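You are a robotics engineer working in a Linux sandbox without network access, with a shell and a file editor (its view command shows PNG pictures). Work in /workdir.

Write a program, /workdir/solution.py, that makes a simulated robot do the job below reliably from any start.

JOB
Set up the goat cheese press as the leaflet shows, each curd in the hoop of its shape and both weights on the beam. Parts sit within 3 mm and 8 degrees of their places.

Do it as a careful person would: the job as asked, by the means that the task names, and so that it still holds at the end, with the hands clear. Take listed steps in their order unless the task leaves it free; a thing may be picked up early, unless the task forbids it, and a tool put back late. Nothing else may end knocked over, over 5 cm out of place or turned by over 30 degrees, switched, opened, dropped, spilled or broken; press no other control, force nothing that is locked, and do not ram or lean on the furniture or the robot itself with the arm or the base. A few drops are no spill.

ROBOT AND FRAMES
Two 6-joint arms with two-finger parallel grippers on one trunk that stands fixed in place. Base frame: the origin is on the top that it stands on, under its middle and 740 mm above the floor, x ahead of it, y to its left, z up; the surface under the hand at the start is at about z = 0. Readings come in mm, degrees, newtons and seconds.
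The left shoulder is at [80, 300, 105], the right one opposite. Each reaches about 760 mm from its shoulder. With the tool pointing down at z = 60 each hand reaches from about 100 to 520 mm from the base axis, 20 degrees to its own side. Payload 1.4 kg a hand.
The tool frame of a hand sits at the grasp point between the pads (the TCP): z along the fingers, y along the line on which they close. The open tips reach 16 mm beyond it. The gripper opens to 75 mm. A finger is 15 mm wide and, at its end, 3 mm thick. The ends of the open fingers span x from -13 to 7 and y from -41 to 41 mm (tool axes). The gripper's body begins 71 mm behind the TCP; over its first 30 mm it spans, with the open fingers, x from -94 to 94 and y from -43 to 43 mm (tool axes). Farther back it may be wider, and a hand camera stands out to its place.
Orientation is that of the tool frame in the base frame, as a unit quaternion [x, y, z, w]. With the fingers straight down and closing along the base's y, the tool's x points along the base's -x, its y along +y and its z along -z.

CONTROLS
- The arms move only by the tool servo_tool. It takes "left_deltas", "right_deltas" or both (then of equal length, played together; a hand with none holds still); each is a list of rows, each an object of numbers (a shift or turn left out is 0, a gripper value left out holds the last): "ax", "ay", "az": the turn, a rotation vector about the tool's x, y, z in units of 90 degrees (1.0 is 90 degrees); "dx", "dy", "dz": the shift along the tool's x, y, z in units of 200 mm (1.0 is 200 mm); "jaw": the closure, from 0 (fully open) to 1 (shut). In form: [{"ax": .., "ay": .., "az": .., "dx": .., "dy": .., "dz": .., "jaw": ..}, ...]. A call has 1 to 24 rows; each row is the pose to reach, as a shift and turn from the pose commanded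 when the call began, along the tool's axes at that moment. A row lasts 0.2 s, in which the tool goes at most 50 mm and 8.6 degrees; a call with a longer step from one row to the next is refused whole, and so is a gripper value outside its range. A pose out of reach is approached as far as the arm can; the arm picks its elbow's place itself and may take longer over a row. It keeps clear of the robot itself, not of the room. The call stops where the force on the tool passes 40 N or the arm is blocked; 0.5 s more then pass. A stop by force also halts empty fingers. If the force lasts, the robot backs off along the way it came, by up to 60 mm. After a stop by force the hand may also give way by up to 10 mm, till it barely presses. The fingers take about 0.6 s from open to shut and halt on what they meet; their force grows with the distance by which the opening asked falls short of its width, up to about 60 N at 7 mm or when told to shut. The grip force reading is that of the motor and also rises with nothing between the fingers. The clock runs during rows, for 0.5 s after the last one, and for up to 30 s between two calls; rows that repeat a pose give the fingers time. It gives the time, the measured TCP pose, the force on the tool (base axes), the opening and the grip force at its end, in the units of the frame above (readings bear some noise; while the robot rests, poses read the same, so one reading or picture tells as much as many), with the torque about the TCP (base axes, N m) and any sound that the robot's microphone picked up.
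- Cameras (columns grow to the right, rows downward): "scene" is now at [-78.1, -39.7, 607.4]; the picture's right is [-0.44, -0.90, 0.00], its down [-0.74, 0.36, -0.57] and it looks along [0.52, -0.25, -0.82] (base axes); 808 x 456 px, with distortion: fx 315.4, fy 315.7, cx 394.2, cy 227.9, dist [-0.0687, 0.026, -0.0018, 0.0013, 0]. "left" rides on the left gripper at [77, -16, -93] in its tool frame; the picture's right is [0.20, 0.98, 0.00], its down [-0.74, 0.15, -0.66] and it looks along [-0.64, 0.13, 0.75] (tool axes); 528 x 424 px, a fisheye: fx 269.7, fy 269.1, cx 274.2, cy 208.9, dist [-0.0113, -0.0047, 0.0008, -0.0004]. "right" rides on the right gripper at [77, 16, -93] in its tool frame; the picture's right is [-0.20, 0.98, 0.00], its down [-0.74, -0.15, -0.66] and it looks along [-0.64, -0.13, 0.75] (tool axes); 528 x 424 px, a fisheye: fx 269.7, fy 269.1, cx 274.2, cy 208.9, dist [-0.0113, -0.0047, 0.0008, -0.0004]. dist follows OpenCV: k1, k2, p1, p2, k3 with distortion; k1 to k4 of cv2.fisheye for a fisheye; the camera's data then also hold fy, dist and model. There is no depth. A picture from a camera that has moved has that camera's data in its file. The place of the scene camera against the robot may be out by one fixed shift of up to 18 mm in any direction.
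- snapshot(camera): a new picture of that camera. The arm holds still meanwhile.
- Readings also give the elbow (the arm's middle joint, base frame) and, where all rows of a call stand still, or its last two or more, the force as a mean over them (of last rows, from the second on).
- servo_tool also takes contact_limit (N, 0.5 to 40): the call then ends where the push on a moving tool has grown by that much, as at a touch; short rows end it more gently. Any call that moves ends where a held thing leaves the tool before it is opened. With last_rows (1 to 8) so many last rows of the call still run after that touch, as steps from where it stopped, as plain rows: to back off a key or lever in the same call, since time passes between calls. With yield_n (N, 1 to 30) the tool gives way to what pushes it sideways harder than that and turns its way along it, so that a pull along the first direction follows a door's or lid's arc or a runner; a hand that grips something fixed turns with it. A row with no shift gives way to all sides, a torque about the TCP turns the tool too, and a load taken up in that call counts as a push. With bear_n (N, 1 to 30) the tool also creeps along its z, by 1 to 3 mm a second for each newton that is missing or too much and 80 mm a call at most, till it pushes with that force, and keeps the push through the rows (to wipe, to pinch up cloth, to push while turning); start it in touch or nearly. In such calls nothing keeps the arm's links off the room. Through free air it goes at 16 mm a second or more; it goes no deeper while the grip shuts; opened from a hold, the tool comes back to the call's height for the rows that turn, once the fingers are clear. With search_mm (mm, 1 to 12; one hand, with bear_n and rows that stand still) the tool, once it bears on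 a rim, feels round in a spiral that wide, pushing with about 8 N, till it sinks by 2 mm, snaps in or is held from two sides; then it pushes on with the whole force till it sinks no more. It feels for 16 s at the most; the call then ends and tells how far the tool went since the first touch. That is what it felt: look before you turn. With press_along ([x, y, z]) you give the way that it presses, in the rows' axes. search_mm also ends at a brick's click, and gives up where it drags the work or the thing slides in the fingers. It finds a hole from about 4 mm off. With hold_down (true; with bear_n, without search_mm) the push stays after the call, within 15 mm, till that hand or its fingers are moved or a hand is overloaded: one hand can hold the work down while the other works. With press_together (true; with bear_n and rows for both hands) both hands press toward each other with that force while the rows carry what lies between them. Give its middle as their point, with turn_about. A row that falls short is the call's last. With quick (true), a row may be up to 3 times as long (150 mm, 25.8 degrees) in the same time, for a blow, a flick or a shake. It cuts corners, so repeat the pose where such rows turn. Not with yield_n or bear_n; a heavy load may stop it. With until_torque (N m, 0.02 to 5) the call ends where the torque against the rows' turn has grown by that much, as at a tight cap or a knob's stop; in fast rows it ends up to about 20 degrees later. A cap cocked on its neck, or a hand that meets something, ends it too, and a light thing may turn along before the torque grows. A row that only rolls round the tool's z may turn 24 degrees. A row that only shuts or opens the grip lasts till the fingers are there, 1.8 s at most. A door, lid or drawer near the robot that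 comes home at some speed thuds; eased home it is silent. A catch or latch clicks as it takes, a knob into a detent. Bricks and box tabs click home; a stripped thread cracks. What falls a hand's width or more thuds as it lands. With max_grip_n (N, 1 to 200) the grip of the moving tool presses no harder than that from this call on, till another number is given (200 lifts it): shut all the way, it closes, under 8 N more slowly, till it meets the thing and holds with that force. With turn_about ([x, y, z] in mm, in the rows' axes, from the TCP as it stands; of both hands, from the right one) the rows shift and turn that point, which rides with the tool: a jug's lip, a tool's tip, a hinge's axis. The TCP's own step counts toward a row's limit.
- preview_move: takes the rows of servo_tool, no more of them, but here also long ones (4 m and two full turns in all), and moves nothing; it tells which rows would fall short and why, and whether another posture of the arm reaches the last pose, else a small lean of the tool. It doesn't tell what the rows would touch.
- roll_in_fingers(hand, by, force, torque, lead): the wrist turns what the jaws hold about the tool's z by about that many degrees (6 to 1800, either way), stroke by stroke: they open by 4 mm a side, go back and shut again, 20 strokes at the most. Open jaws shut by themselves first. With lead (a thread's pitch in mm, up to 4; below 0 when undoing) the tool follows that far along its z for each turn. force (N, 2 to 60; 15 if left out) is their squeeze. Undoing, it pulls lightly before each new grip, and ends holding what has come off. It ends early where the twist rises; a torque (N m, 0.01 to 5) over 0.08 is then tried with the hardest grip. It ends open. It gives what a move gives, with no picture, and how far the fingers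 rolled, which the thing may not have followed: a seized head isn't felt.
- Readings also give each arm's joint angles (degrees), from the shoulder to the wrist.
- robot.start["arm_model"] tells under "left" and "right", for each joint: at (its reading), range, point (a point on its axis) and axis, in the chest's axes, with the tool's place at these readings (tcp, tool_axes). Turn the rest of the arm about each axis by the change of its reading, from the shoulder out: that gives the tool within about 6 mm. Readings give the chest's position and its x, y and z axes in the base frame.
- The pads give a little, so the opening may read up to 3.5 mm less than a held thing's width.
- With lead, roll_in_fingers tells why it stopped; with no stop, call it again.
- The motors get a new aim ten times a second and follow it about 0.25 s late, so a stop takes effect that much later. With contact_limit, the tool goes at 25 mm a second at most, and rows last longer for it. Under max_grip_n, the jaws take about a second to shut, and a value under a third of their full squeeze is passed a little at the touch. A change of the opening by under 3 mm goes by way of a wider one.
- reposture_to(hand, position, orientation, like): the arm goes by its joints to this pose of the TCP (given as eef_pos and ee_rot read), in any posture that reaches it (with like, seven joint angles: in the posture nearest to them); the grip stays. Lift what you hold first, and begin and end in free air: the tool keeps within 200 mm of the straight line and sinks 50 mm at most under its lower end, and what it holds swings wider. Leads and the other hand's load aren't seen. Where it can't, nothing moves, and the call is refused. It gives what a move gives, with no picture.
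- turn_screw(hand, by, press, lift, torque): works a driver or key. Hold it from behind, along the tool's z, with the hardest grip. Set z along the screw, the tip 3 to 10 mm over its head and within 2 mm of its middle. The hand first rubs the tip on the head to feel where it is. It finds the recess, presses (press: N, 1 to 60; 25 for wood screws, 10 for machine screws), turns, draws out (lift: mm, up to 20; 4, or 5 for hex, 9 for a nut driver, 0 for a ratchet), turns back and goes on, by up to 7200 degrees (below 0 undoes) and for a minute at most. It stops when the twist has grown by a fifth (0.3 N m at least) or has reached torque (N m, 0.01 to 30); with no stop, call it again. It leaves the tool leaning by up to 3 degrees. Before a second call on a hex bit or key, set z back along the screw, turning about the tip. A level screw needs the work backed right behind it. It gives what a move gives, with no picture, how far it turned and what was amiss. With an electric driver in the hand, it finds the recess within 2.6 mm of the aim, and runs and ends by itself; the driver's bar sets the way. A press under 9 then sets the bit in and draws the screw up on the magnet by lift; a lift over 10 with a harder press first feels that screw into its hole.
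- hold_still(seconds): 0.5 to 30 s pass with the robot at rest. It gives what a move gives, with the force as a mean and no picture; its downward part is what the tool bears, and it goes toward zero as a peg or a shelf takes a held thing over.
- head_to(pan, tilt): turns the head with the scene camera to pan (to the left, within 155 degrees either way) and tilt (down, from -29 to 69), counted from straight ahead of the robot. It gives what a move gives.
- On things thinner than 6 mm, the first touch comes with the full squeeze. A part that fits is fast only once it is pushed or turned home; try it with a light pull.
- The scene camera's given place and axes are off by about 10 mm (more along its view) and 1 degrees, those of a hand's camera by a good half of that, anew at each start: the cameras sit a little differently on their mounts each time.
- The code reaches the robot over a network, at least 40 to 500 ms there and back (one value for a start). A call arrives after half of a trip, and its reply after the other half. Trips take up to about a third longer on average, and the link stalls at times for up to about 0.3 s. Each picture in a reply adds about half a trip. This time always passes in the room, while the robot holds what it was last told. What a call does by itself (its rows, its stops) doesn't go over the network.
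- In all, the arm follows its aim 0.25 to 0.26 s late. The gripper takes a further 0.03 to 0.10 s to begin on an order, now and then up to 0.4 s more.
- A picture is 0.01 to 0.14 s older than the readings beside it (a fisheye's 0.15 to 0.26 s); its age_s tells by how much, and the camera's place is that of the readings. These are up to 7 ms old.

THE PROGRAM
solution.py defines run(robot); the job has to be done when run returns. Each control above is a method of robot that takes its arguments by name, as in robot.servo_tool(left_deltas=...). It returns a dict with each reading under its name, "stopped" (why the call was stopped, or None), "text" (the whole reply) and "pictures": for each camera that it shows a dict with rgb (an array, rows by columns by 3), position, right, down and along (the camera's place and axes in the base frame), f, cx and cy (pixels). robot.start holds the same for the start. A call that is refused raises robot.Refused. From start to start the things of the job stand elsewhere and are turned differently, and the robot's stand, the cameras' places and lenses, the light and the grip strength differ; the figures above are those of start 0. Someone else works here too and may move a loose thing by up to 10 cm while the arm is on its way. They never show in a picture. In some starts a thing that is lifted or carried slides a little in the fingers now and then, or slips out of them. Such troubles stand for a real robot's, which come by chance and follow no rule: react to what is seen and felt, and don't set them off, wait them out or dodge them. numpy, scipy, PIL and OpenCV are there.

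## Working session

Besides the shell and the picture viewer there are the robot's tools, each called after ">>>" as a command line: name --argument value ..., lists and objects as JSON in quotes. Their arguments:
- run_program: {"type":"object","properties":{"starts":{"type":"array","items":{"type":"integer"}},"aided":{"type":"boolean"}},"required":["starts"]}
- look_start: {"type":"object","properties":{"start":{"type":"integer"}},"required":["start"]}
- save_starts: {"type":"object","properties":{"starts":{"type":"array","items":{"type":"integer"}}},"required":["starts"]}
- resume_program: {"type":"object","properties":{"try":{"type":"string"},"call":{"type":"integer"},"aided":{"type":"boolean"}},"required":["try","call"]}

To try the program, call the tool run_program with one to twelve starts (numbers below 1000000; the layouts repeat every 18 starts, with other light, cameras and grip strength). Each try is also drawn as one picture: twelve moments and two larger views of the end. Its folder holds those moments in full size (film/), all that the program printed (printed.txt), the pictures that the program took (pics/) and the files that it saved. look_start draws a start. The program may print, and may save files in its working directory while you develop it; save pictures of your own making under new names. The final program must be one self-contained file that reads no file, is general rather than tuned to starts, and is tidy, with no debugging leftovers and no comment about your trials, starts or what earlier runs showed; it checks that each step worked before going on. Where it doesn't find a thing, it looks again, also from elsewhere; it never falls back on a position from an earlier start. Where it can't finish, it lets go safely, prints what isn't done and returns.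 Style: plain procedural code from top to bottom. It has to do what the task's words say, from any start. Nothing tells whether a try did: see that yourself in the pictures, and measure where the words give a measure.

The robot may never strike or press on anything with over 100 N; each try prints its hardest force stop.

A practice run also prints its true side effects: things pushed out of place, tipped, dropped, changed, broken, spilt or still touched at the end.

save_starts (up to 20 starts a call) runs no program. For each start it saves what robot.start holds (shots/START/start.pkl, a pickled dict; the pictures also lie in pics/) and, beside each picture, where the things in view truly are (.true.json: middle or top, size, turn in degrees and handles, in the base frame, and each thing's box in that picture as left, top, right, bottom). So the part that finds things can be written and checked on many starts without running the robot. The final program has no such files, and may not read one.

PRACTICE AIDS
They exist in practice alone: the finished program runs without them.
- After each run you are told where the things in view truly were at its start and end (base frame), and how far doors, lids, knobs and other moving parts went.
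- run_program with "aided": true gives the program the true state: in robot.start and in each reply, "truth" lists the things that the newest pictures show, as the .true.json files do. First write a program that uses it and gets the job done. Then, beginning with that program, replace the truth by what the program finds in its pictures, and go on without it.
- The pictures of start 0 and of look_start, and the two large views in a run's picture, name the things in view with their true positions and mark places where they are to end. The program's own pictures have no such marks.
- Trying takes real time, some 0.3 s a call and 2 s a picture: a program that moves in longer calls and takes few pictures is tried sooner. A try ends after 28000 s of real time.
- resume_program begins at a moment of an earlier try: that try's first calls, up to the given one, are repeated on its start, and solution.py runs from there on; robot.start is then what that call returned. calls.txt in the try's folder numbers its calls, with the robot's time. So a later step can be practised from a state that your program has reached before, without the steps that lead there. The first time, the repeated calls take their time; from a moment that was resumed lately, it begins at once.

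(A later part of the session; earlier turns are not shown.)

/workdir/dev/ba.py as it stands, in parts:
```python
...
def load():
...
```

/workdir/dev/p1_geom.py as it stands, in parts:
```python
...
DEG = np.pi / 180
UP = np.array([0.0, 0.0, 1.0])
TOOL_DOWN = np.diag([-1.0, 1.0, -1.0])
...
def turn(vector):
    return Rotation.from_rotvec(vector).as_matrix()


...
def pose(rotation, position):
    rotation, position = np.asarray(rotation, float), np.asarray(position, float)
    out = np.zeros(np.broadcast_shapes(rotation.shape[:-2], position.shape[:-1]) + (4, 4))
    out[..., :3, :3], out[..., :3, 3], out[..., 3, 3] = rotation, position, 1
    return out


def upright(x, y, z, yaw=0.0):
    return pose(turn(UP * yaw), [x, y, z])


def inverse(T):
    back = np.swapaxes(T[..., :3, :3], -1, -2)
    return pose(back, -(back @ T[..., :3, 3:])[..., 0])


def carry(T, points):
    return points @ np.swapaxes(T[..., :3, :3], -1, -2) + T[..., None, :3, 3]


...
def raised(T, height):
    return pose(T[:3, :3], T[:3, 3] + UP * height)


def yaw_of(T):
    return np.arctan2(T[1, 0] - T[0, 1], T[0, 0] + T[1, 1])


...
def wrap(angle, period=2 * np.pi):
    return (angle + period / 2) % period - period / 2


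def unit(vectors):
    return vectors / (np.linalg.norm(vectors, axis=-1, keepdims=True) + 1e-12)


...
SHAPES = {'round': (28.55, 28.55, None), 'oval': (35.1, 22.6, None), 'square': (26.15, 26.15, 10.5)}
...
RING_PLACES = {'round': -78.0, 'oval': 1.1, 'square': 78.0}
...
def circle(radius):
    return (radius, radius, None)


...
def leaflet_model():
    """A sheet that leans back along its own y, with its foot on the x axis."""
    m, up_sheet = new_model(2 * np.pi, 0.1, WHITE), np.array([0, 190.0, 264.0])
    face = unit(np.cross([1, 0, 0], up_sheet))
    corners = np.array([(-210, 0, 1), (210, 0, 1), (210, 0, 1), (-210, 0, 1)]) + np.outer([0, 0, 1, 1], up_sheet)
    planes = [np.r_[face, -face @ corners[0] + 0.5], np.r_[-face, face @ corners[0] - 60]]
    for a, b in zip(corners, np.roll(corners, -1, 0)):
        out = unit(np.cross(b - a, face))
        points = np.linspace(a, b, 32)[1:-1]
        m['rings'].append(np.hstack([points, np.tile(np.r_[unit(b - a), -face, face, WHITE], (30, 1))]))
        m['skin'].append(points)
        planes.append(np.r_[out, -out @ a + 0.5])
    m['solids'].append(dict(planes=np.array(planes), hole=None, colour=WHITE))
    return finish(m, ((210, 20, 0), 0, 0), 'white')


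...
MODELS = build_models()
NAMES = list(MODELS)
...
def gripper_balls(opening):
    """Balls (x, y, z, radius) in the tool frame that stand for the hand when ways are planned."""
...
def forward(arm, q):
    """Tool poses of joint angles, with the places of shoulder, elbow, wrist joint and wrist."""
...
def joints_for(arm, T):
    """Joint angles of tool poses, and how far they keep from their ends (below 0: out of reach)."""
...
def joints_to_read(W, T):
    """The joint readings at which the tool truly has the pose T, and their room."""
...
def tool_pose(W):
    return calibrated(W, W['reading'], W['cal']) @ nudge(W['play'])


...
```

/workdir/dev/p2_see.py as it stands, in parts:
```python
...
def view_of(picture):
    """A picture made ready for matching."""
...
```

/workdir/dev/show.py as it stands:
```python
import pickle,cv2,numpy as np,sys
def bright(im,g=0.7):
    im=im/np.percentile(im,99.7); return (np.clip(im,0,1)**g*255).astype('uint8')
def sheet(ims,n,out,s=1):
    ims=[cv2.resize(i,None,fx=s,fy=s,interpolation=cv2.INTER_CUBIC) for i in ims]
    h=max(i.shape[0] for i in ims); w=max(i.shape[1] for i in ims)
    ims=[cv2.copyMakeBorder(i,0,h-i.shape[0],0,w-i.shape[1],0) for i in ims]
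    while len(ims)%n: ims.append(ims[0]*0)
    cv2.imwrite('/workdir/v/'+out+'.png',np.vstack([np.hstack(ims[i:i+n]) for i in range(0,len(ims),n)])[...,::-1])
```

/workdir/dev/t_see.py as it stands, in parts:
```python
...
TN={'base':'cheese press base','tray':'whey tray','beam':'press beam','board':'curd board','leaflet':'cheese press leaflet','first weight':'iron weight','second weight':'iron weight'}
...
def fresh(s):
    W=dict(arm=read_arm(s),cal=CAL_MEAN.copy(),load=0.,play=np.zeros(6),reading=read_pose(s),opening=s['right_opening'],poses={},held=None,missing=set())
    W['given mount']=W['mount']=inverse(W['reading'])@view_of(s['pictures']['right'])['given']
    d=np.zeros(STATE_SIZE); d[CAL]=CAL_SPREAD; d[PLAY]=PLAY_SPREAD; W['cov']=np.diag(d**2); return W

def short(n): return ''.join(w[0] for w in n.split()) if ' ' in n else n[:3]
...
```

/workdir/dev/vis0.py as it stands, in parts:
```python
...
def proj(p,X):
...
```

```bash
cd /workdir/dev; python3 - <<'E'
s=open('p1_geom.py').read()
s=s.replace("np.array([0, 190.0, 264.0])","np.array([0, 150.0, 260.0])").replace("[(-210, 0, 1), (210, 0, 1), (210, 0, 1), (-210, 0, 1)]","[(x, 0, 4.5) for x in (-210, 210, 210, -210)]")
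open('p1_geom.py','w').write(s)
E
cat > p3_plan.py <<'E'
from p2_see import *


# ---------------------------------------------------------------- room and reach

def hand_pose(position, heading, tilt):
    """The tool with level closing line, its camera side away from the heading and its fingers tilted to it."""
    heading, tilt = np.broadcast_arrays(heading, tilt)
    return pose(turn(heading[..., None] * UP) @ turn(tilt[..., None] * [0, -1, 0]) @ TOOL_DOWN, position)


def gaps_to_things(W, points, radii, but, steep):
    """Distances of balls from the table and the things on it. Height above a thing counts steep times."""
    gaps = (points[:, 2] - radii) * steep
    for name, T in W['poses'].items():
        if name == W['held'] or name in but:
            continue
        model, local = MODELS[name], carry(inverse(T), points)
        near = np.flatnonzero((np.hypot(*local[:, :2].T) < model['radius'] + 45 + radii)
                              & (local[:, 2] < model['height'] + 45 + radii))
        for solid in model['solids']:
            out = local[near] @ solid['planes'][:, :3].T + solid['planes'][:, 3] + 0.4
            side, over = out[:, :-2].max(1), out[:, -2:].max(1)
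            if solid['hole'] is not None:
                side = np.maximum(side, 0.4 - (local[near] @ solid['hole'][:, :3].T + solid['hole'][:, 3]).max(1))
            gap = np.hypot(np.maximum(side, 0), np.maximum(over, 0)) + np.minimum(np.maximum(side, over), 0)
            gaps[near] = np.minimum(gaps[near], np.maximum(gap - radii[near], (over - radii[near]) * steep))
    return gaps


def gaps_to_segment(points, a, b):
    along = np.clip(((points - a) * (b - a)).sum(-1) / ((b - a) ** 2).sum(-1), 0, 1)
    return np.linalg.norm(points - a - along[..., None] * (b - a), axis=-1)


def clearance(W, tools, opening, but=(), steep=1, load=None):
    """How far hand, forearm and load keep from all things and from the robot, for each tool pose."""
    balls = gripper_balls(opening)
    hand = carry(tools, balls[:, :3])
    shoulder, elbow, joint, wrist = np.moveaxis(forward(W['arm'], joints_for(W['arm'], tools)[0])[1], 1, 0)
    own = np.minimum.reduce([gaps_to_segment(hand, W['arm']['foot'], W['arm']['foot'] + UP * 100) - 48,
                             gaps_to_segment(hand, shoulder[:, None], elbow[:, None]) - 36,
                             np.hypot(hand[..., 0], hand[..., 1]) - 45]) - balls[:, 3]
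    points = [hand, np.stack([joint, wrist] + [joint + (elbow - joint) * k for k in (0.2, 0.4, 0.6)], 1)]
    radii = [balls[:, 3], np.full(5, 36)]
    if load is not None:
        points.append(carry(tools, load))
        radii.append(np.zeros(len(load)))
        own = np.hstack([own, gaps_to_segment(points[-1], W['arm']['foot'], W['arm']['foot'] + UP * 100) - 48])
    points, radii = np.concatenate(points, 1), np.tile(np.concatenate(radii), len(tools))
    gaps = gaps_to_things(W, points.reshape(-1, 3), radii, but, steep).reshape(len(tools), -1)
    return np.minimum(gaps.min(1), own.min(1))


def load_points(W):
    return carry(W['poses'][W['held']], MODELS[W['held']]['skin']) if W['held'] else None


def leaned_to_reach(W, tools, room=2.5 * DEG):
    """Tool poses leaned outward as little as brings them within reach, and whether that was possible."""
    tools, done = tools.copy(), np.zeros(len(tools), bool)
    axes = np.cross(unit((tools[:, :3, 3] - W['arm']['foot']) * [1, 1, 0]), UP)
    for leans in np.split(np.arange(61) * DEG, [1, 16]):
        todo = np.flatnonzero(~done)
        if len(todo):
            turns = turn((axes[todo, None] * leans[:, None]).reshape(-1, 3)).reshape(len(todo), -1, 3, 3)
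            tries = pose(turns @ tools[todo, None, :3, :3], tools[todo, None, :3, 3])
            fits = joints_to_read(W, tries)[1] > np.broadcast_to(room, len(tools))[todo, None]
            tools[todo], done[todo] = tries[np.arange(len(todo)), fits.argmax(1)], fits.any(1)
    return tools, done


# ---------------------------------------------------------------- ways

def polar(W, T):
    """A tool pose as radius, bearing and height round the arm's foot, and three angles from straight down."""
    x, y, _ = T[:3, 3] - W['arm']['foot']
    bearing = np.arctan2(y, x)
    angles = Rotation.from_matrix(turn(-bearing * UP) @ T[:3, :3] @ TOOL_DOWN).as_euler('ZYX')
    return np.r_[np.hypot(x, y), bearing, T[2, 3], angles]


def from_polar(W, c):
    axes = turn(c[..., 1:2] * UP) @ Rotation.from_euler('ZYX', c[..., 3:]).as_matrix() @ TOOL_DOWN
    place = np.stack([c[..., 0] * np.cos(c[..., 1]), c[..., 0] * np.sin(c[..., 1]), c[..., 2]], -1)
    return pose(axes, place + W['arm']['foot'])


def leg_length(a, b):
    return np.linalg.norm((b - a) * [1, (a[0] + b[0]) / 2, 1, 130, 130, 130])


def try_way(W, keys, opening, margin):
    """The poses along a way through key points, their clearance, and by how much it beats the margin."""
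    legs = [np.linspace(a, b, int(leg_length(a, b) / 12) + 2)[1:] for a, b in zip(keys, keys[1:])]
    tools = from_polar(W, np.vstack([keys[:1]] + legs))
    gone = np.r_[0, np.cumsum(np.linalg.norm(np.diff(tools[:, :3, 3], axis=0), axis=1))]
    rooms = joints_to_read(W, tools[[0, -1]])[1] - 1e-4
    tools, reached = leaned_to_reach(W, tools, np.minimum.reduce(
        [np.full(len(gone), 2.5 * DEG), rooms[0] + gone * 1e-3, rooms[1] + (gone[-1] - gone) * 1e-3]))
    if not reached.all():
        return tools, None, -1e3
    gaps = clearance(W, tools, opening, load=load_points(W))
    needed = np.minimum(margin, np.minimum(gaps[0] + 0.15 * gone, gaps[-1] + 0.15 * (gone[-1] - gone)) - 1.5)
    return tools, gaps, (gaps - needed).min()


def plan_way(W, goal, opening):
    """Tool poses and clearances along a free way: low with a load, high without. None if there is none."""
    a, b = polar(W, tool_pose(W)), polar(W, goal)
    margin, ways = 13 if W['held'] else 18, [(0, [a, b])] if leg_length(a, b) < 70 else []
    low = min(a[2], b[2])
    for height in np.r_[low + np.array([0, 14, 30, 50, 75, 105]), 170, 195, 215] if W['held'] else (110, 150, 190, 215):
        up_a, up_b = (np.r_[c[:2], max(c[2], height), c[3:]] for c in (a, b))
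        price = 3 * height if W['held'] else -0.5 * height
        ways.append((price, [a, up_a, up_b, b]))
        for share in (0, 0.25, 0.5, 0.75, 1):
            for radius in (150, 190, 240, 300, 360, 420):
                via = np.r_[radius, a[1] + (b[1] - a[1]) * share, height, a[3:] + (b[3:] - a[3:]) * share]
                ways.append((price + 40, [a, up_a, via, up_b, b]))
        for radius in (170, 300, 360, 420):
            ways.append((price + 80, [a, up_a, np.r_[radius, up_a[1], height, up_a[3:]],
                                      np.r_[radius, up_b[1], height, up_b[3:]], up_b, b]))
    best = (None, None, 6 - margin)
    for _, keys in sorted(ways, key=lambda way: way[0] + sum(map(leg_length, way[1], way[1][1:]))):
        best = max(best, try_way(W, keys, opening, margin), key=lambda way: way[2])
        if best[2] >= 0:
            break
    return best[:2]


# ---------------------------------------------------------------- grasps

# For each kind of part: how high over its foot the fingertips end, the squeeze in N, the gap
# on each side of it on the way in and on letting go, and the height that it has to clear over its seat.
GRIPS = {'tray': (6.0, 200, 7, 3.5, 8), 'plate': (2.6, 25, 7, 3, 4), 'hoop': (28.0, 20, 7, 3.5, 8),
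         'curd': (14.0, 14, 8, 3.5, 42), 'follower': (18.0, 30, 9, 4, 12), 'beam': (2.6, 200, 8, 5, 42),
         'weight': (6.0, 200, 8, 4, 24)}
FINGERTIPS = np.array([(7, 0, 16.5), (-5, 0, 16)])


def kind_of(name):
    return name.split()[-1]


def grasps_of(name):
    """Tool poses in a part's frame with the fingers round it, with the width between them and their tilt."""
    kind, shape = kind_of(name), SHAPES.get(name.split()[0])
    around = np.arange(24) * 15 * DEG
    if kind == 'tray':
        holds = [(y, heading, 4) for y in (-48.3, 48.3) for heading in (0, np.pi)]
    elif kind == 'beam':
        holds = [(0, heading, 48) for heading in (0, np.pi)]
    elif kind in ('weight', 'follower'):
        holds = [(0, heading, 54.7 if kind == 'weight' else 21.8) for heading in around]
    else:
        grown = -4.3 if kind == 'curd' else 0
        holds = [(0, heading, 2 * (shape[1 - i % 2] + grown))
                 for i, heading in enumerate(around if shape[0] == shape[1] and shape[2] is None else around[::6])]
    rows = np.array([(*hold, tilt * DEG) for hold in holds if hold[2] < 65 for tilt in range(-20, 51, 5)])
    tools = hand_pose(np.zeros(3), rows[:, 1], rows[:, 3])
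    grip = np.c_[0.5 + rows[:, 3] / (30 * DEG), 0 * rows[:, 3], np.full(len(rows), 12)]
    tools[:, :3, 3] = -np.einsum('nij,nj->ni', tools[:, :3, :3], grip)
    tools[:, 1, 3] += rows[:, 0]
    tools[:, 2, 3] += GRIPS[kind][0] - carry(tools, FINGERTIPS)[..., 2].min(1)
    return tools, rows[:, 2], rows[:, 3]


def backed_off(tools, height):
    """Tool poses drawn back along the fingers till they have risen by height."""
    return pose(tools[..., :3, :3], tools[..., :3, 3] + tools[..., :3, 2] * height / tools[..., 2, 2:3])


def lifted(tools, height):
    return pose(tools[..., :3, :3], tools[..., :3, 3] + UP * height)


def ease(W, name, stages, opening):
    """How easy it is for the hand to pass through stages of poses; below 0 it can't."""
    _, first, index = np.unique(stages[0].reshape(-1, 16).round(2) + 0.0, axis=0, return_index=True, return_inverse=True)
    stages = [tools[first] for tools in stages]
    room = np.min([joints_to_read(W, tools)[1] for tools in stages], axis=0) / DEG
    scores, fit = np.full(len(room), -99.0), np.flatnonzero(room > 1)
    if len(fit):
        gap = np.min([clearance(W, tools[fit], opening, [name], 4) for tools in stages], axis=0)
        twist = np.abs(joints_for(W['arm'], stages[0][fit])[0][:, 5]) / DEG
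        scores[fit] = np.where(gap > 1.5, 6 * np.log(np.clip(gap, 1, 16)) + 3 * np.log(np.minimum(room[fit], 8))
                               + (120 - twist) / 80, gap - 50)
    return scores[index.ravel()]


def set_down_stages(tools, clear):
    return [tools, lifted(tools, clear / 2 + 3), lifted(tools, clear + 6), backed_off(tools, 25)]


def choose_grasp(W, name, goals, clear):
    """The best grasp (in the part's frame) and its width for bringing a part to one of some poses, or None."""
    _, _, gap_in, gap_out, _ = GRIPS[kind_of(name)]
    tools, widths, tilts = grasps_of(name)
    scores = -0.11 * np.abs(tilts) / DEG - 0.12 * widths
    for width in np.unique(widths):
        same = np.flatnonzero(widths == width)
        picks = W['poses'][name] @ tools[same]
        taking = ease(W, name, [picks, backed_off(picks, 18), backed_off(picks, 40), lifted(picks, 4)], width + 2 * gap_in)
        scores[same] += np.where(taking > 0, taking, -1e3)
        same = same[taking > 0]
        if len(same):
            places = (goals[None] @ tools[same, None]).reshape(-1, 4, 4)
            setting = ease(W, name, set_down_stages(places, clear), width + 2 * gap_out).reshape(len(same), -1).max(1)
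            scores[same] += np.where(setting > 0, 1.5 * setting, -1e3)
    best = scores.argmax()
    return (tools[best], widths[best]) if scores[best] > -100 else None


def turned_alike(name, T):
    """All poses in which a part looks as it does at T."""
    period = MODELS[name]['symmetry'] or 15 * DEG
    return T @ pose(turn(np.outer(np.arange(0, 2 * np.pi - 1e-3, period), UP)), np.zeros(3))
E
cat > t_plan.py <<'E'
from t_see import *
from p3_plan import *
def layout(i):
    s=pickle.load(open(f'../shots/{i}/start.pkl','rb')); W=fresh(s); th={}
    for f in glob.glob(f'../shots/{i}/pics/*.true.json'):
        for t in json.load(open(f))['things']: th[t['name'],tuple(t['centre'])]=t
    for n in NAMES:
        ts=[t for t in th.values() if t['name']==TN[n]]
        if 'weight' in n: ts=[t for t in ts if (t['centre'][1]>-200)==(n[0]=='f')]
        if ts and n!='leaflet': t=ts[0]; W['poses'][n]=upright(*t['centre'][:2],t['foot_top_z'][0],t['yaw']*DEG)
    W['poses']['leaflet']=upright(570,-128,0,-82*DEG)
    return W
SEAT={'plate':26,'hoop':33.2,'curd':41+29,'follower':71}
if __name__=='__main__':
  for i in eval(sys.argv[1]):
    W=layout(i); B=W['poses']['base']; out=f'{i}: '
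    order=['tray']+[f'{s} {k}' for k in SEAT for s in ('square','round','oval')]+['beam','first weight','second weight']
    for n in order:
        k=kind_of(n)
        G=B@(upright(0,0,22) if k=='tray' else upright(0,0,111) if k=='beam' else upright(-45 if n[0]=='f' else 45,0,127) if k=='weight' else upright(RING_PLACES[n.split()[0]],0,SEAT[k]))
        if n in W['poses']:
            clear=GRIPS[k][4]-(29 if k=='curd' else 0); goals=turned_alike(n,G); t0=time.time(); g=choose_grasp(W,n,goals,clear)
            if g is None: out+=f'{short(n)}:NONE(r{polar(W,W["poses"][n])[0]:.0f}) '
            else:
                P=W['poses'][n]@g[0]; e=ease(W,n,set_down_stages(goals@g[0],clear),g[1]+2*GRIPS[k][3]); Q=(goals@g[0])[e.argmax()]
                c=clearance(W,np.array([P]),g[1]+2*GRIPS[k][2],[n],4)[0],clearance(W,np.array([Q]),g[1]+2*GRIPS[k][3],[n],4)[0]
                out+=f"{short(n)}:t{-polar(W,P)[4]/DEG:.0f},h{wrap(polar(W,Q)[3]+polar(W,Q)[1])/DEG:.0f},c{c[0]:.0f}/{c[1]:.0f}"
                if len(sys.argv)>2:
                    V={**W,'held':n,'poses':{**W['poses'],n:inverse(g[0])},'reading':forward(W['arm'],joints_to_read(W,backed_off(P,14))[0])[0]}
                    t0=time.time(); tools,gaps=plan_way(V,lifted(Q,clear+6),g[1])
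                    out+=',NOWAY' if tools is None else f",z{np.median(carry(tools,load_points(V))[...,2].min(1)):.0f},n{len(tools)},g{gaps.min():.0f}"
                    out+=f',{time.time()-t0:.0f}s' if time.time()-t0>1.5 else ''
                out+=' '
        W['poses'][n]=raised(G,-29 if k=='curd' else 0)
    print(out,flush=True)
E
export OMP_NUM_THREADS=1; time (python3 t_plan.py 'range(9,18)' > /tmp/o2 & python3 t_plan.py 'range(9)'; wait; cat /tmp/o2)
```

```text
0: tra:t-0,h84,c18/28 sp:t30,h-96,c14/14 rp:t30,h54,c14/13 op:t-10,h84,c12/15 sh:t-0,h84,c27/26 rh:t-0,h-36,c38/20 oh:t-0,h84,c60/30 sc:t15,h-6,c27/9 rc:t15,h9,c34/9 oc:t30,h-6,c92/10 sf:t25,h-21,c74/25 rf:t10,h24,c74/18 of:t-0,h-6,c52/27 bea:t-10,h-96,c12/19 fw:t25,h9,c27/28 
1: tra:t-0,h95,c25/28 sp:t30,h-85,c14/14 rp:t-5,h-40,c12/11 op:t-10,h95,c12/15 sh:t-0,h95,c34/26 rh:t-0,h-25,c29/20 oh:t-0,h95,c41/30 sc:t20,h5,c27/9 rc:t30,h20,c37/10 oc:t45,h5,c62/10 sf:t20,h-10,c55/23 rf:t5,h20,c73/20 of:t-0,h5,c62/27 bea:NONE(r398) fw:t25,h20,c27/28 
2: tra:t-0,h90,c17/28 sp:t30,h-90,c14/14 rp:t-5,h-45,c12/11 op:t-10,h90,c12/15 sh:t-10,h90,c14/59 rh:t-0,h-30,c81/20 oh:t-0,h90,c44/30 oc:t45,h0,c63/10 sf:t20,h-15,c47/23 rf:t-0,h15,c73/18 of:t-0,h0,c61/27 bea:NONE(r407) fw:t30,h15,c28/28 sw:t20,h-15,c27/23 
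3: tra:t-0,h88,c21/28 sp:t25,h-92,c13/13 rp:t-5,h-47,c12/11 op:t-10,h88,c12/15 sh:t-0,h88,c33/26 rh:t-0,h-32,c31/20 oh:t-0,h88,c85/30 sc:t15,h-2,c27/9 rc:t15,h13,c30/9 oc:t30,h-2,c65/10 sf:t25,h-17,c75/25 rf:t5,h28,c73/16 of:t-0,h-2,c73/27 bea:t-15,h-92,c13/19 fw:t25,h13,c27/28 
4: tra:t-0,h-84,c25/28 sp:t30,h-84,c14/14 rp:t-5,h-39,c12/11 op:t20,h-84,c3/9 sh:t-0,h96,c33/26 rh:t-0,h-24,c113/20 oh:t-0,h-84,c58/25 sc:t20,h6,c27/9 rc:t30,h21,c36/10 oc:NONE(r623) sf:t20,h-24,c55/22 rf:t10,h21,c74/22 of:t-0,h6,c53/27 bea:NONE(r403) fw:t25,h21,c27/28 
5: tra:t-0,h-77,c25/28 sp:t30,h-77,c14/14 rp:t-5,h-32,c12/11 op:t10,h-77,c12/15 sh:t-0,h103,c18/26 rh:t-0,h-17,c60/20 oh:t-0,h-77,c17/25 sc:t10,h13,c27/8 rc:t15,h28,c29/9 oc:t10,h-77,c90/8 sf:t15,h-17,c75/19 rf:t-0,h28,c73/18 of:t-0,h-2,c62/27 bea:NONE(r385) fw:t20,h28,c27/28 
6: tra:t-0,h94,c22/28 sp:t30,h-86,c14/14 rp:t30,h64,c14/13 op:t-10,h94,c12/15 sh:t-0,h94,c28/26 rh:t-0,h-26,c113/20 oh:t5,h94,c39/32 sc:t15,h4,c27/9 rc:t25,h19,c35/9 oc:t35,h4,c58/10 sf:t20,h-26,c75/22 rf:t5,h19,c60/20 of:t-0,h4,c73/27 bea:NONE(r399) fw:t25,h19,c27/28 
7: tra:t-0,h79,c25/28 sp:t30,h-101,c14/14 rp:t30,h49,c14/13 op:t-10,h79,c3/15 sh:t-0,h79,c28/26 rh:t-0,h-41,c113/20 oh:t-0,h79,c32/30 rc:t30,h19,c31/10 oc:t50,h-11,c69/10 sf:t20,h-11,c75/22 rf:t-0,h4,c73/18 of:t-0,h4,c51/27 bea:t15,h79,c13/20 fw:t25,h19,c27/28 sw:t15,h-11,c27/25 
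8: tra:t-0,h80,c25/28 sp:t30,h-100,c14/14 rp:t30,h50,c14/13 op:NONE(r258) sh:t-0,h80,c28/26 rh:t-0,h-40,c17/20 oh:t5,h80,c55/32 sc:t20,h-10,c27/9 rc:t25,h20,c30/9 oc:t40,h-10,c53/10 sf:t25,h-10,c75/23 rf:t10,h20,c74/18 of:t-0,h5,c73/27 bea:t15,h80,c13/20 fw:t40,h20,c20/28 
9: tra:t-0,h88,c24/28 sp:t30,h-92,c14/14 rp:t-5,h-47,c12/11 op:t-10,h88,c12/15 sh:t-0,h88,c14/26 rh:t-0,h-32,c93/20 oh:t-0,h88,c96/30 sc:t15,h-2,c27/9 rc:t15,h13,c33/9 oc:t30,h-2,c92/10 sf:t25,h-17,c41/25 rf:t10,h13,c74/22 of:t5,h-2,c72/27 bea:NONE(r432) fw:t30,h13,c28/28 
10: tra:t-0,h88,c25/28 sp:t30,h-92,c14/14 rp:t-5,h-47,c12/11 op:t-10,h88,c12/15 sh:t-0,h88,c27/26 rh:t-0,h-32,c41/20 oh:t-0,h88,c50/30 sc:t15,h-2,c27/9 rc:t25,h28,c31/9 oc:t25,h-2,c91/9 sf:t30,h-17,c69/20 rf:t10,h28,c74/18 of:t-0,h-2,c69/27 bea:NONE(r401) fw:t45,h28,c23/24 
11: tra:t-0,h86,c25/28 sp:t25,h-94,c14/13 rp:t30,h56,c14/13 op:t-10,h86,c12/15 sh:t-0,h86,c31/26 rh:t-0,h-34,c22/20 oh:t-0,h86,c33/30 sc:t15,h-4,c27/9 rc:t25,h26,c31/9 oc:t40,h-4,c92/10 sf:t15,h-4,c53/22 rf:t5,h26,c73/16 of:t-0,h-4,c73/27 bea:NONE(r450) fw:t30,h11,c28/28 
12: tra:t-0,h86,c25/28 sp:t30,h-94,c14/14 rp:t30,h56,c14/13 op:t-10,h86,c3/15 sh:t-0,h86,c34/26 rh:t-0,h-34,c113/20 oh:t-0,h86,c61/30 sc:t15,h-4,c27/9 rc:t15,h11,c30/9 oc:t25,h-4,c67/9 sf:t15,h-19,c75/22 rf:t-0,h11,c73/18 of:t-0,h-4,c62/27 bea:NONE(r402) fw:t25,h11,c27/28 
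13: tra:t-0,h-83,c25/28 sp:t30,h-83,c14/14 rp:t-5,h-38,c12/11 op:t-10,h-83,c12/15 sh:t-0,h97,c28/26 rh:t-0,h-23,c59/20 oh:t-0,h-83,c37/25 sc:t10,h7,c27/8 rc:t25,h22,c41/9 oc:t35,h7,c92/10 sf:t20,h-8,c75/23 rf:t-0,h22,c73/18 of:t-0,h-8,c56/27 bea:NONE(r430) fw:t25,h22,c27/28 
14: tra:t-0,h92,c25/28 sp:t30,h-88,c14/14 rp:t-5,h-43,c12/11 op:t-10,h-88,c12/15 sh:t10,h-88,c17/28 rh:t-0,h-28,c22/20 oh:t-0,h-88,c50/25 sc:t15,h2,c27/9 rc:t20,h17,c31/9 oc:t35,h2,c92/10 sf:t20,h-13,c75/23 rf:t5,h17,c73/20 of:t-0,h2,c70/27 bea:NONE(r406) fw:t45,h17,c19/28 
15: tra:t-0,h-76,c25/28 sp:t30,h-76,c14/14 rp:t-5,h-31,c12/11 op:t5,h-76,c12/15 sh:t-0,h104,c42/26 rh:t-0,h-16,c110/20 oh:t-0,h-76,c36/25 sc:t10,h14,c27/8 rc:t20,h29,c40/9 oc:t35,h14,c92/10 sf:t20,h-16,c75/22 rf:t-0,h29,c73/18 of:t-0,h14,c46/27 bea:NONE(r407) fw:t20,h14,c27/28 
16: tra:t-0,h88,c25/28 sp:t30,h-92,c14/14 rp:t30,h58,c14/13 op:t-10,h88,c12/15 sh:t10,h-92,c8/28 rh:t-0,h-32,c96/20 oh:t-0,h88,c50/30 sc:t15,h-2,c27/9 rc:t20,h13,c35/9 oc:t35,h-2,c92/10 sf:t25,h-17,c75/25 rf:t5,h28,c73/16 of:t-0,h-2,c73/27 bea:t-10,h-92,c12/19 fw:t30,h13,c28/28 
17: tra:t-0,h-82,c25/28 sp:t30,h-82,c14/14 rp:t-5,h-37,c12/11 op:t-10,h-82,c12/15 sh:t-0,h98,c15/26 rh:t-0,h-22,c44/20 oh:t-0,h-82,c58/25 sc:t15,h8,c26/9 rc:t15,h23,c29/9 oc:t20,h-82,c91/9 sf:t25,h-22,c75/24 rf:t5,h23,c73/20 of:t5,h-7,c49/27 bea:NONE(r441) fw:t25,h8,c27/28 
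real	0m19.481s
user	0m35.490s
sys	0m1.772s
```

```bash
cd /workdir/dev; cat > d3.py <<'E'
from t_plan import *
import vis0
W=layout(1); n='beam'; tools,widths,tilts=grasps_of(n); P=W['poses'][n]@tools; B=W['poses']['base']; print(B[:3,3],W['poses'][n][:3,3],yaw_of(W['poses'][n])/DEG)
goals=turned_alike(n,B@upright(0,0,111))
for k in range(len(tools)):
    Q=lifted(goals@tools[k],48)
    print(round(tilts[k]/DEG),(polar(W,P[k])[3]/DEG).round(),(joints_to_read(W,P[k])[1]/DEG).round(1),(joints_to_read(W,backed_off(P[k],40))[1]/DEG).round(1),clearance(W,P[k:k+1],64,[n],4).round(),(joints_to_read(W,Q)[1]/DEG).round(1),(joints_to_read(W,Q)[0][1]/DEG).round())
print(W['arm']['ranges'].T/DEG)
ims=[]
for i in (0,3,5):
    s=pickle.load(open(f'../shots/{i}/start.pkl','rb')); p=s['pictures']['scene']; C=inverse(view_of(p)['given'])
    for h in ('right','left'):
        T=pose(Rotation.from_quat(s[h+'_ee_rot']).as_matrix(),s[h+'_eef_pos']); b=gripper_balls(75); 
        if h=='left': b=b*[1,-1,1,1]
        X=carry(C@T,b[:,:3]); uv=vis0.proj(p,X); c=np.clip(uv.mean(0).astype(int),[70,70],[700,380]); im=(np.clip(p['rgb'][c[1]-70:c[1]+70,c[0]-70:c[0]+70]/160,0,1)**.6*255).astype('u1'); im=cv2.resize(im,None,fx=4,fy=4,interpolation=cv2.INTER_CUBIC)
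        for u,x,r in zip(uv,X,b[:,3]):
            if r>8: cv2.circle(im,tuple(((u-c+70.5)*4).astype(int)),int(r*315/x[2]*4),(255,0,0),1)
            elif r<2: cv2.circle(im,tuple(((u-c+70.5)*4).astype(int)),3,(0,255,0),-1)
        ims.append(im)
sheet(ims[::2]+ims[1::2],3,'a')
E
python3 d3.py
```

```text
[ 279. -271.    0.] [ 439. -421.    0.] -92.0
-20 -74.0 15.5 5.5 [13.] [-2.  -3.2] [ 32.  -3.  99.  91. 108. -62.]
-15 -74.0 18.6 9.4 [13.] [-1.2 -2.1] [ 29.  -5.  99.  90. 104. -65.]
-10 -74.0 21.5 12.7 [12.] [-0.6 -1.2] [ 26.  -6.  99.  89. 100. -69.]
-5 -74.0 24.1 15.7 [12.] [-0.3 -0.5] [ 22.  -8.  98.  89.  95. -72.]
0 -74.0 26.4 18.2 [11.] [-0.4 -0.3] [ 19.  -9.  98.  88.  90. -76.]
5 -74.0 28.4 20.2 [12.] [-0.9 -0.4] [ 15.  -9.  98.  88.  85. -80.]
10 -74.0 30.2 21.9 [12.] [-1.7 -0.8] [ 11. -10.  98.  89.  80. -84.]
15 -75.0 31.2 23.2 [13.] [-2.9 -1.6] [  7. -10.  98.  90.  75. -88.]
20 -75.0 32.1 24.1 [13.] [-4.4 -2.7] [  3. -10.  97.  91.  70. -92.]
25 -75.0 32.8 24.7 [14.] [-6.3 -4.2] [ -1.  -9.  97.  92.  65. -97.]
30 -75.0 33.4 24.7 [14.] [-8.5 -6.1] [  -5.   -8.   97.   94.   60. -102.]
35 -75.0 34.0 24.2 [14.] [-11.2  -8.5] [  -9.   -6.   97.   96.   56. -107.]
40 -75.0 33.5 23.0 [14.] [-14.1 -11.2] [ -13.   -4.   97.   99.   52. -112.]
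45 -75.0 31.0 20.9 [15.] [-17.4 -14.3] [ -16.   -2.   98.  102.   48. -118.]
50 -75.0 28.2 17.2 [-1.] [-20.8 -17.7] [ -19.    0.   98.  106.   45. -124.]
-20 105.0 27.1 26.3 [13.] [-3.2 -2. ] [-18.  -5. 101.  90.  71.  66.]
-15 105.0 25.0 25.6 [13.] [-2.1 -1.2] [-15.  -6. 100.  89.  76.  70.]
-10 105.0 23.0 24.0 [12.] [-1.2 -0.6] [-11.  -8. 100.  89.  80.  73.]
-5 106.0 20.8 21.3 [12.] [-0.5 -0.3] [-8. -9. 99. 88. 85. 77.]
0 106.0 18.6 18.6 [11.] [-0.3 -0.4] [ -4. -10.  99.  88.  90.  81.]
5 106.0 16.3 15.8 [12.] [-0.4 -0.9] [  0. -10.  98.  89.  95.  85.]
10 106.0 13.9 12.9 [12.] [-0.8 -1.7] [  4. -10.  98.  90. 100.  89.]
15 106.0 11.4 9.9 [13.] [-1.6 -2.9] [  8.  -9.  97.  91. 105.  93.]
20 106.0 8.7 6.6 [13.] [-2.7 -4.4] [ 12.  -9.  97.  92. 110.  98.]
25 106.0 5.7 3.2 [14.] [-4.2 -6.3] [ 16.  -8.  96.  94. 115. 102.]
30 106.0 2.6 -0.6 [14.] [-6.1 -8.5] [ 20.  -6.  96.  97. 119. 107.]
35 106.0 -0.8 -5.7 [14.] [ -8.5 -11.2] [ 24.  -4.  96.  99. 123. 112.]
40 107.0 -4.5 -12.2 [14.] [-11.2 -14.1] [ 27.  -2.  96. 102. 127. 118.]
45 107.0 -8.6 -20.2 [15.] [-14.3 -17.4] [ 30.   0.  96. 105. 130. 124.]
50 107.0 -13.1 -31.1 [-1.] [-17.7 -20.8] [ 33.   3.  96. 109. 133. 129.]
[[-148.  -88.    2.  -88.    2. -118.]
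 [ 173.  118.  175.   88.  178.  118.]]
```

View /workdir/v/a.png

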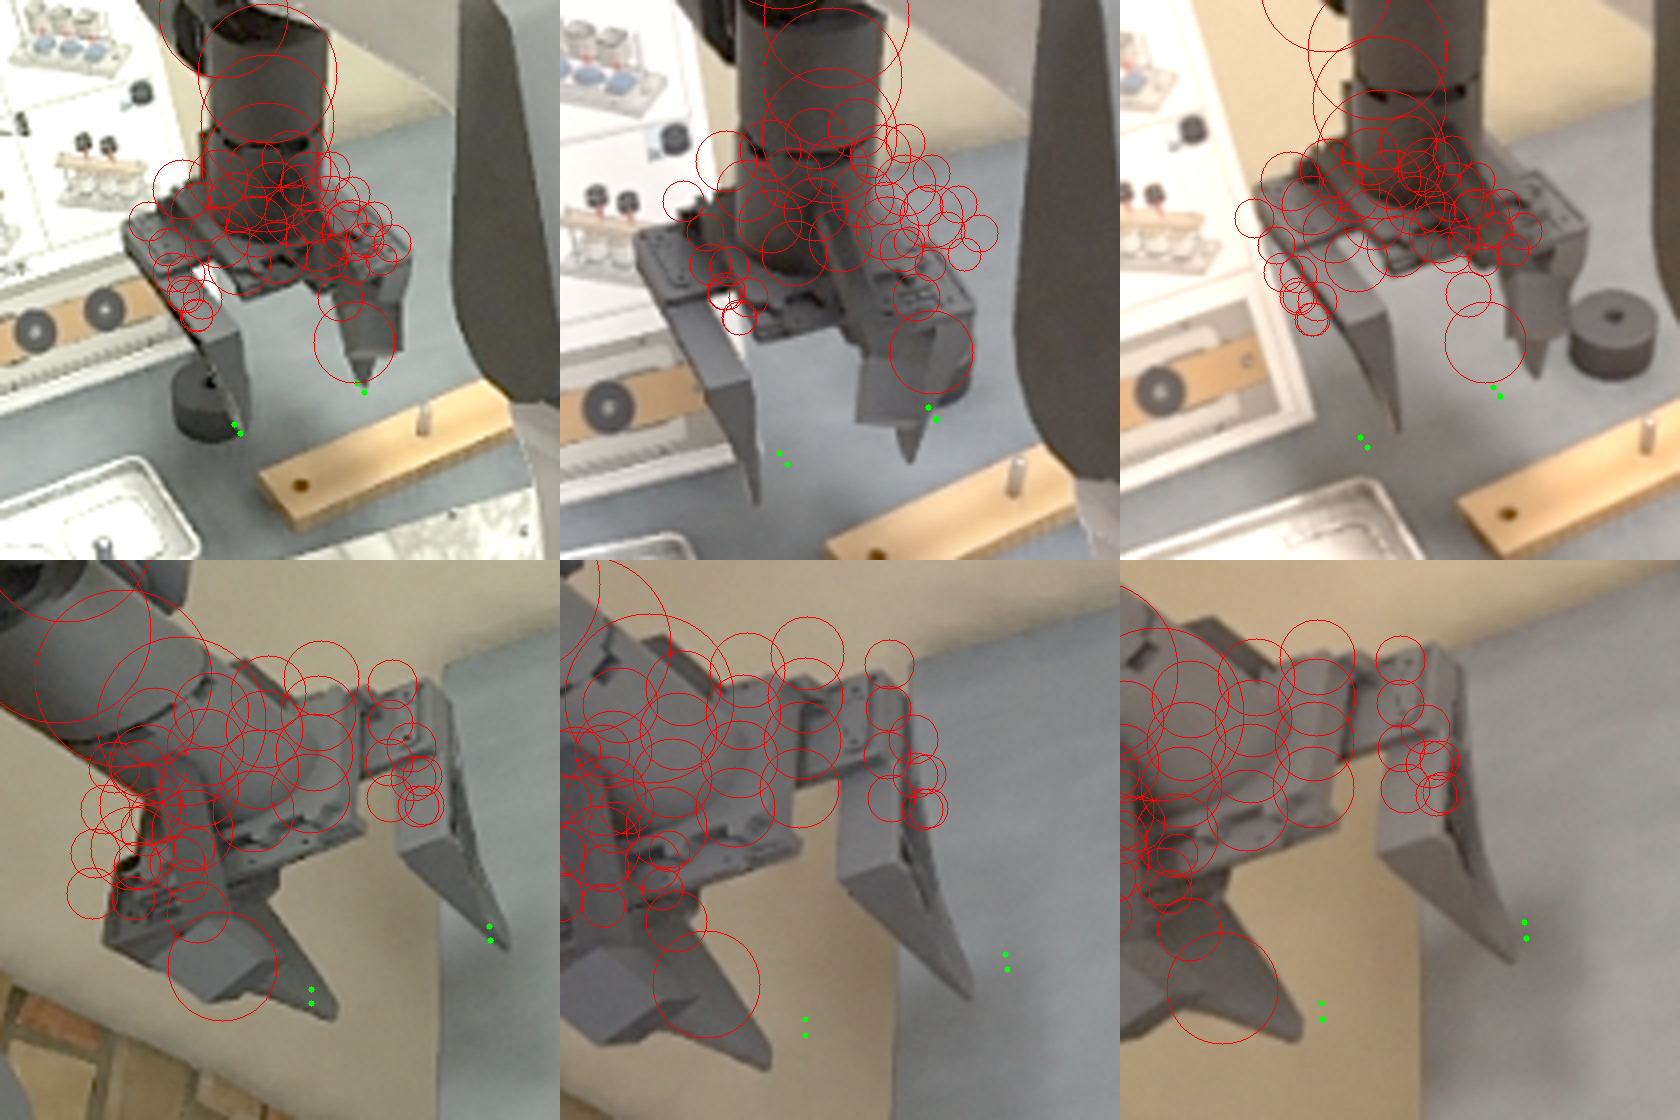

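```bash
cd /workdir/dev; python3 - <<'E'
s=open('p3_plan.py').read()
a=s.index("def leaned_to_reach("); b=s.index("# ---------------------------------------------------------------- ways")
s=s[:a]+'''def leaned_to_reach(W, tools, room=2.5 * DEG, pivot=np.zeros(3), axis=None):
    """Tool poses leaned outward as little as brings them within reach, and the leans (inf: no lean does).

    They turn about a pivot in the tool frame, round the given axis or else square to the way out."""
    tools, leaned = tools.copy(), np.full(len(tools), np.inf)
    axes = np.cross(unit((tools[:, :3, 3] - W['arm']['foot']) * [1, 1, 0]), UP)
    axes = axes if axis is None else np.sign(axes @ axis)[:, None] * axis
    for leans in np.split(np.r_[0:10:0.5, 10:61] * DEG, [1, 26]):
        todo = np.flatnonzero(np.isinf(leaned))
        if len(todo):
            turns = turn((axes[todo, None] * leans[:, None]).reshape(-1, 3)).reshape(len(todo), -1, 3, 3)
            about = (tools[todo] @ pose(np.eye(3), pivot))[:, None]
            tries = pose(turns @ about[..., :3, :3], about[..., :3, 3]) @ pose(np.eye(3), -pivot)
            fits = joints_to_read(W, tries)[1] > np.broadcast_to(room, len(tools))[todo, None]
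            tools[todo] = tries[np.arange(len(todo)), fits.argmax(1)]
            leaned[todo] = np.where(fits.any(1), leans[fits.argmax(1)], np.inf)
    return tools, leaned


'''+s[b:]
s=s.replace("tools, reached = leaned_to_reach(","tools, leans = leaned_to_reach(").replace("if not reached.all():","if np.isinf(leans).any():")
a=s.index("def grasps_of("); b=s.index("def backed_off(")
s=s[:a]+'''def holds_of(name):
    """Ways to hold a part: (place along its y, heading, width, height of the fingertips, drawback)."""
    kind, low = kind_of(name), GRIPS[kind_of(name)][0]
    around = np.arange(24) * 15 * DEG
    if kind == 'tray':
        return [(y, heading, 4, low, 0) for y in (-48.3, 48.3) for heading in (0, np.pi)]
    if kind == 'beam':
        return [(0, heading, 48, low, 0) for heading in (0, np.pi)]
    if kind in ('weight', 'follower'):
        return [(0, heading, 54.7 if kind == 'weight' else 21.8, low, 0) for heading in around]
    a, b = np.array(SHAPES[name.split()[0]][:2]) - 4.3 * (kind == 'curd')
    if not name.startswith('oval'):
        return [(0, heading, 2 * a, low, 0) for heading in (around if name.startswith('round') else around[::6])]
    holds = []
    for heading in around[::6]:
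        for skew in (0, -18 * DEG, 18 * DEG):
            width = 2 * np.hypot(a * np.sin(heading + skew), b * np.cos(heading + skew))
            by_boss = kind == 'plate' and width > 60
            holds.append((0, heading + skew, round(width - 8 * by_boss, 1), 8.8 if by_boss else low,
                          7 * (skew != 0) + 3 * (width > 55) + 6 * (width > 65)))
    return holds


def grasps_of(name):
    """Tool poses in a part's frame with the fingers round it, the widths between them and their drawbacks."""
    y, heading, width, low, drawback, tilt = np.array(
        [(*hold, tilt) for hold in holds_of(name) for tilt in range(-20, 51, 5)]).T
    tools = hand_pose(np.zeros(3), heading, tilt * DEG)
    tools[:, :3, 3] = -np.einsum('nij,nj->ni', tools[:, :3, :3], np.c_[0.5 + tilt / 30, 0 * tilt, 12 + 0 * tilt])
    tools[:, 1, 3] += y
    tools[:, 2, 3] += low - carry(tools, FINGERTIPS)[..., 2].min(1)
    return tools, width, drawback + 0.11 * np.abs(tilt)


'''+s[b:]
a=s.index("def set_down_stages("); b=s.index("def turned_alike(")
s=s[:a]+'''def ease_of_setting(W, name, tools, clear, width):
    """How easy it is to set a part down with the tool at these poses, coming from clear above."""
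    highest = lifted(tools, (clear + 6) if kind_of(name) != 'beam' else 8)
    opening = min(width + 2 * GRIPS[kind_of(name)][3], 75)
    return ease(W, name, [tools, (tools + highest) / 2, highest, backed_off(tools, 15)], opening)


def choose_grasp(W, name, goals, clear):
    """The best grasp (in the part's frame) and its width for bringing a part to one of some poses, or None."""
    tools, widths, drawbacks = grasps_of(name)
    scores = -drawbacks
    for width in np.unique(widths):
        same = np.flatnonzero(widths == width)
        picks = W['poses'][name] @ tools[same]
        stages = [picks, backed_off(picks, 18), backed_off(picks, HOVER), lifted(picks, 4)]
        taking = ease(W, name, stages, min(width + 2 * GRIPS[kind_of(name)][2], 75))
        scores[same] += np.where(taking > 0, taking, -1e3)
        same = same[taking > 0]
        if len(same):
            places = (goals[None] @ tools[same, None]).reshape(-1, 4, 4)
            setting = ease_of_setting(W, name, places, clear, width).reshape(len(same), -1).max(1)
            scores[same] += np.where(setting > 0, 1.5 * setting, -1e3)
    best = scores.argmax()
    return (tools[best], widths[best]) if scores[best] > -100 else None


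'''+s[b:]
s=s.replace("FINGERTIPS = np.array([(7, 0, 16.5), (-5, 0, 16)])","FINGERTIPS = np.array([(7, 0, 16.5), (-5, 0, 16)])\nHOVER = 36.0")
s=s.replace('''# on each side of it on the way in and on letting go, and the height that it has to clear over its seat.
GRIPS = {'tray': (6.0, 200, 7, 3.5, 8), 'plate': (2.6, 25, 7, 3, 4), 'hoop': (28.0, 20, 7, 3.5, 8),
         'curd': (14.0, 14, 8, 3.5, 42), 'follower': (18.0, 30, 9, 4, 12), 'beam': (2.6, 200, 8, 5, 42),
         'weight': (6.0, 200, 8, 4, 24)}''','''# on each side of it on the way in and on letting go, and how far it goes down into its seat while held.
GRIPS = {'tray': (6.5, 200, 7, 3.5, 8), 'plate': (2.8, 25, 7, 3, 4), 'hoop': (28.0, 20, 7, 3.5, 8),
         'curd': (14.0, 14, 8, 3.5, 12), 'follower': (18.0, 30, 9, 4, 12), 'beam': (2.8, 200, 8, 5, 41),
         'weight': (6.0, 200, 8, 4, 24)}''')
open('p3_plan.py','w').write(s)
s=open('t_plan.py').read()
s=s.replace("clear=GRIPS[k][4]-(29 if k=='curd' else 0); goals=turned_alike(n,G)","clear=GRIPS[k][4]; goals=turned_alike(n,G)[:1 if k=='tray' else 99]").replace("e=ease(W,n,set_down_stages(goals@g[0],clear),g[1]+2*GRIPS[k][3])","e=ease_of_setting(W,n,goals@g[0],clear,g[1])").replace("plan_way(V,lifted(Q,clear+6),g[1])","plan_way(V,leaned_to_reach(V,lifted(Q,clear+8)[None],1.5*DEG)[0][0],g[1])")
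open('t_plan.py','w').write(s)
E
export OMP_NUM_THREADS=1; time (python3 t_plan.py '[1,4,8]' 1 > /tmp/o2 & python3 t_plan.py '[0,7,13]' 1; wait; cat /tmp/o2)
```

```text
Traceback (most recent call last):
  File "/workdir/dev/t_plan.py", line 30, in <module>
    t0=time.time(); tools,gaps=plan_way(V,leaned_to_reach(V,lifted(Q,clear+8)[None],1.5*DEG)[0][0],g[1])
                               ~~~~~~~~^^^^^^^^^^^^^^^^^^^^^^^^^^^^^^^^^^^^^^^^^^^^^^^^^^^^^^^^^^^^^^^^^
  File "/workdir/dev/p3_plan.py", line 131, in plan_way
    best = max(best, try_way(W, keys, opening, margin), key=lambda way: way[2])
                     ~~~~~~~^^^^^^^^^^^^^^^^^^^^^^^^^^
  File "/workdir/dev/p3_plan.py", line 104, in try_way
    tools, leans = leaned_to_reach(W, tools, np.minimum.reduce(
                   ~~~~~~~~~~~~~~~^^^^^^^^^^^^^^^^^^^^^^^^^^^^^
  File "/workdir/dev/p3_plan.py", line 72, in leaned_to_reach
    fits = joints_to_read(W, tries)[1] > np.broadcast_to(room, len(tools))[todo, None]
           ~~~~~~~~~~~~~~^^^^^^^^^^
  File "/workdir/dev/p1_geom.py", line 403, in joints_to_read
    q = true - joint_errors(W, true - cal[:6], cal)
               ~~~~~~~~~~~~^^^^^^^^^^^^^^^^^^^^^^^^
  File "/workdir/dev/p1_geom.py", line 382, in joint_errors
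    errors[..., 1 + i] += cal[..., 6 + i] * torque
ValueError: non-broadcastable output operand with shape (25,1) doesn't match the broadcast shape (25,25)
Traceback (most recent call last):
  File "/workdir/dev/t_plan.py", line 30, in <module>
    t0=time.time(); tools,gaps=plan_way(V,leaned_to_reach(V,lifted(Q,clear+8)[None],1.5*DEG)[0][0],g[1])
                               ~~~~~~~~^^^^^^^^^^^^^^^^^^^^^^^^^^^^^^^^^^^^^^^^^^^^^^^^^^^^^^^^^^^^^^^^^
  File "/workdir/dev/p3_plan.py", line 131, in plan_way
    best = max(best, try_way(W, keys, opening, margin), key=lambda way: way[2])
                     ~~~~~~~^^^^^^^^^^^^^^^^^^^^^^^^^^
  File "/workdir/dev/p3_plan.py", line 104, in try_way
    tools, leans = leaned_to_reach(W, tools, np.minimum.reduce(
                   ~~~~~~~~~~~~~~~^^^^^^^^^^^^^^^^^^^^^^^^^^^^^
  File "/workdir/dev/p3_plan.py", line 72, in leaned_to_reach
    fits = joints_to_read(W, tries)[1] > np.broadcast_to(room, len(tools))[todo, None]
           ~~~~~~~~~~~~~~^^^^^^^^^^
  File "/workdir/dev/p1_geom.py", line 403, in joints_to_read
    q = true - joint_errors(W, true - cal[:6], cal)
               ~~~~~~~~~~~~^^^^^^^^^^^^^^^^^^^^^^^^
  File "/workdir/dev/p1_geom.py", line 382, in joint_errors
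    errors[..., 1 + i] += cal[..., 6 + i] * torque
ValueError: non-broadcastable output operand with shape (23,1) doesn't match the broadcast shape (23,23)

real	0m1.011s
user	0m1.421s
sys	0m0.145s
```

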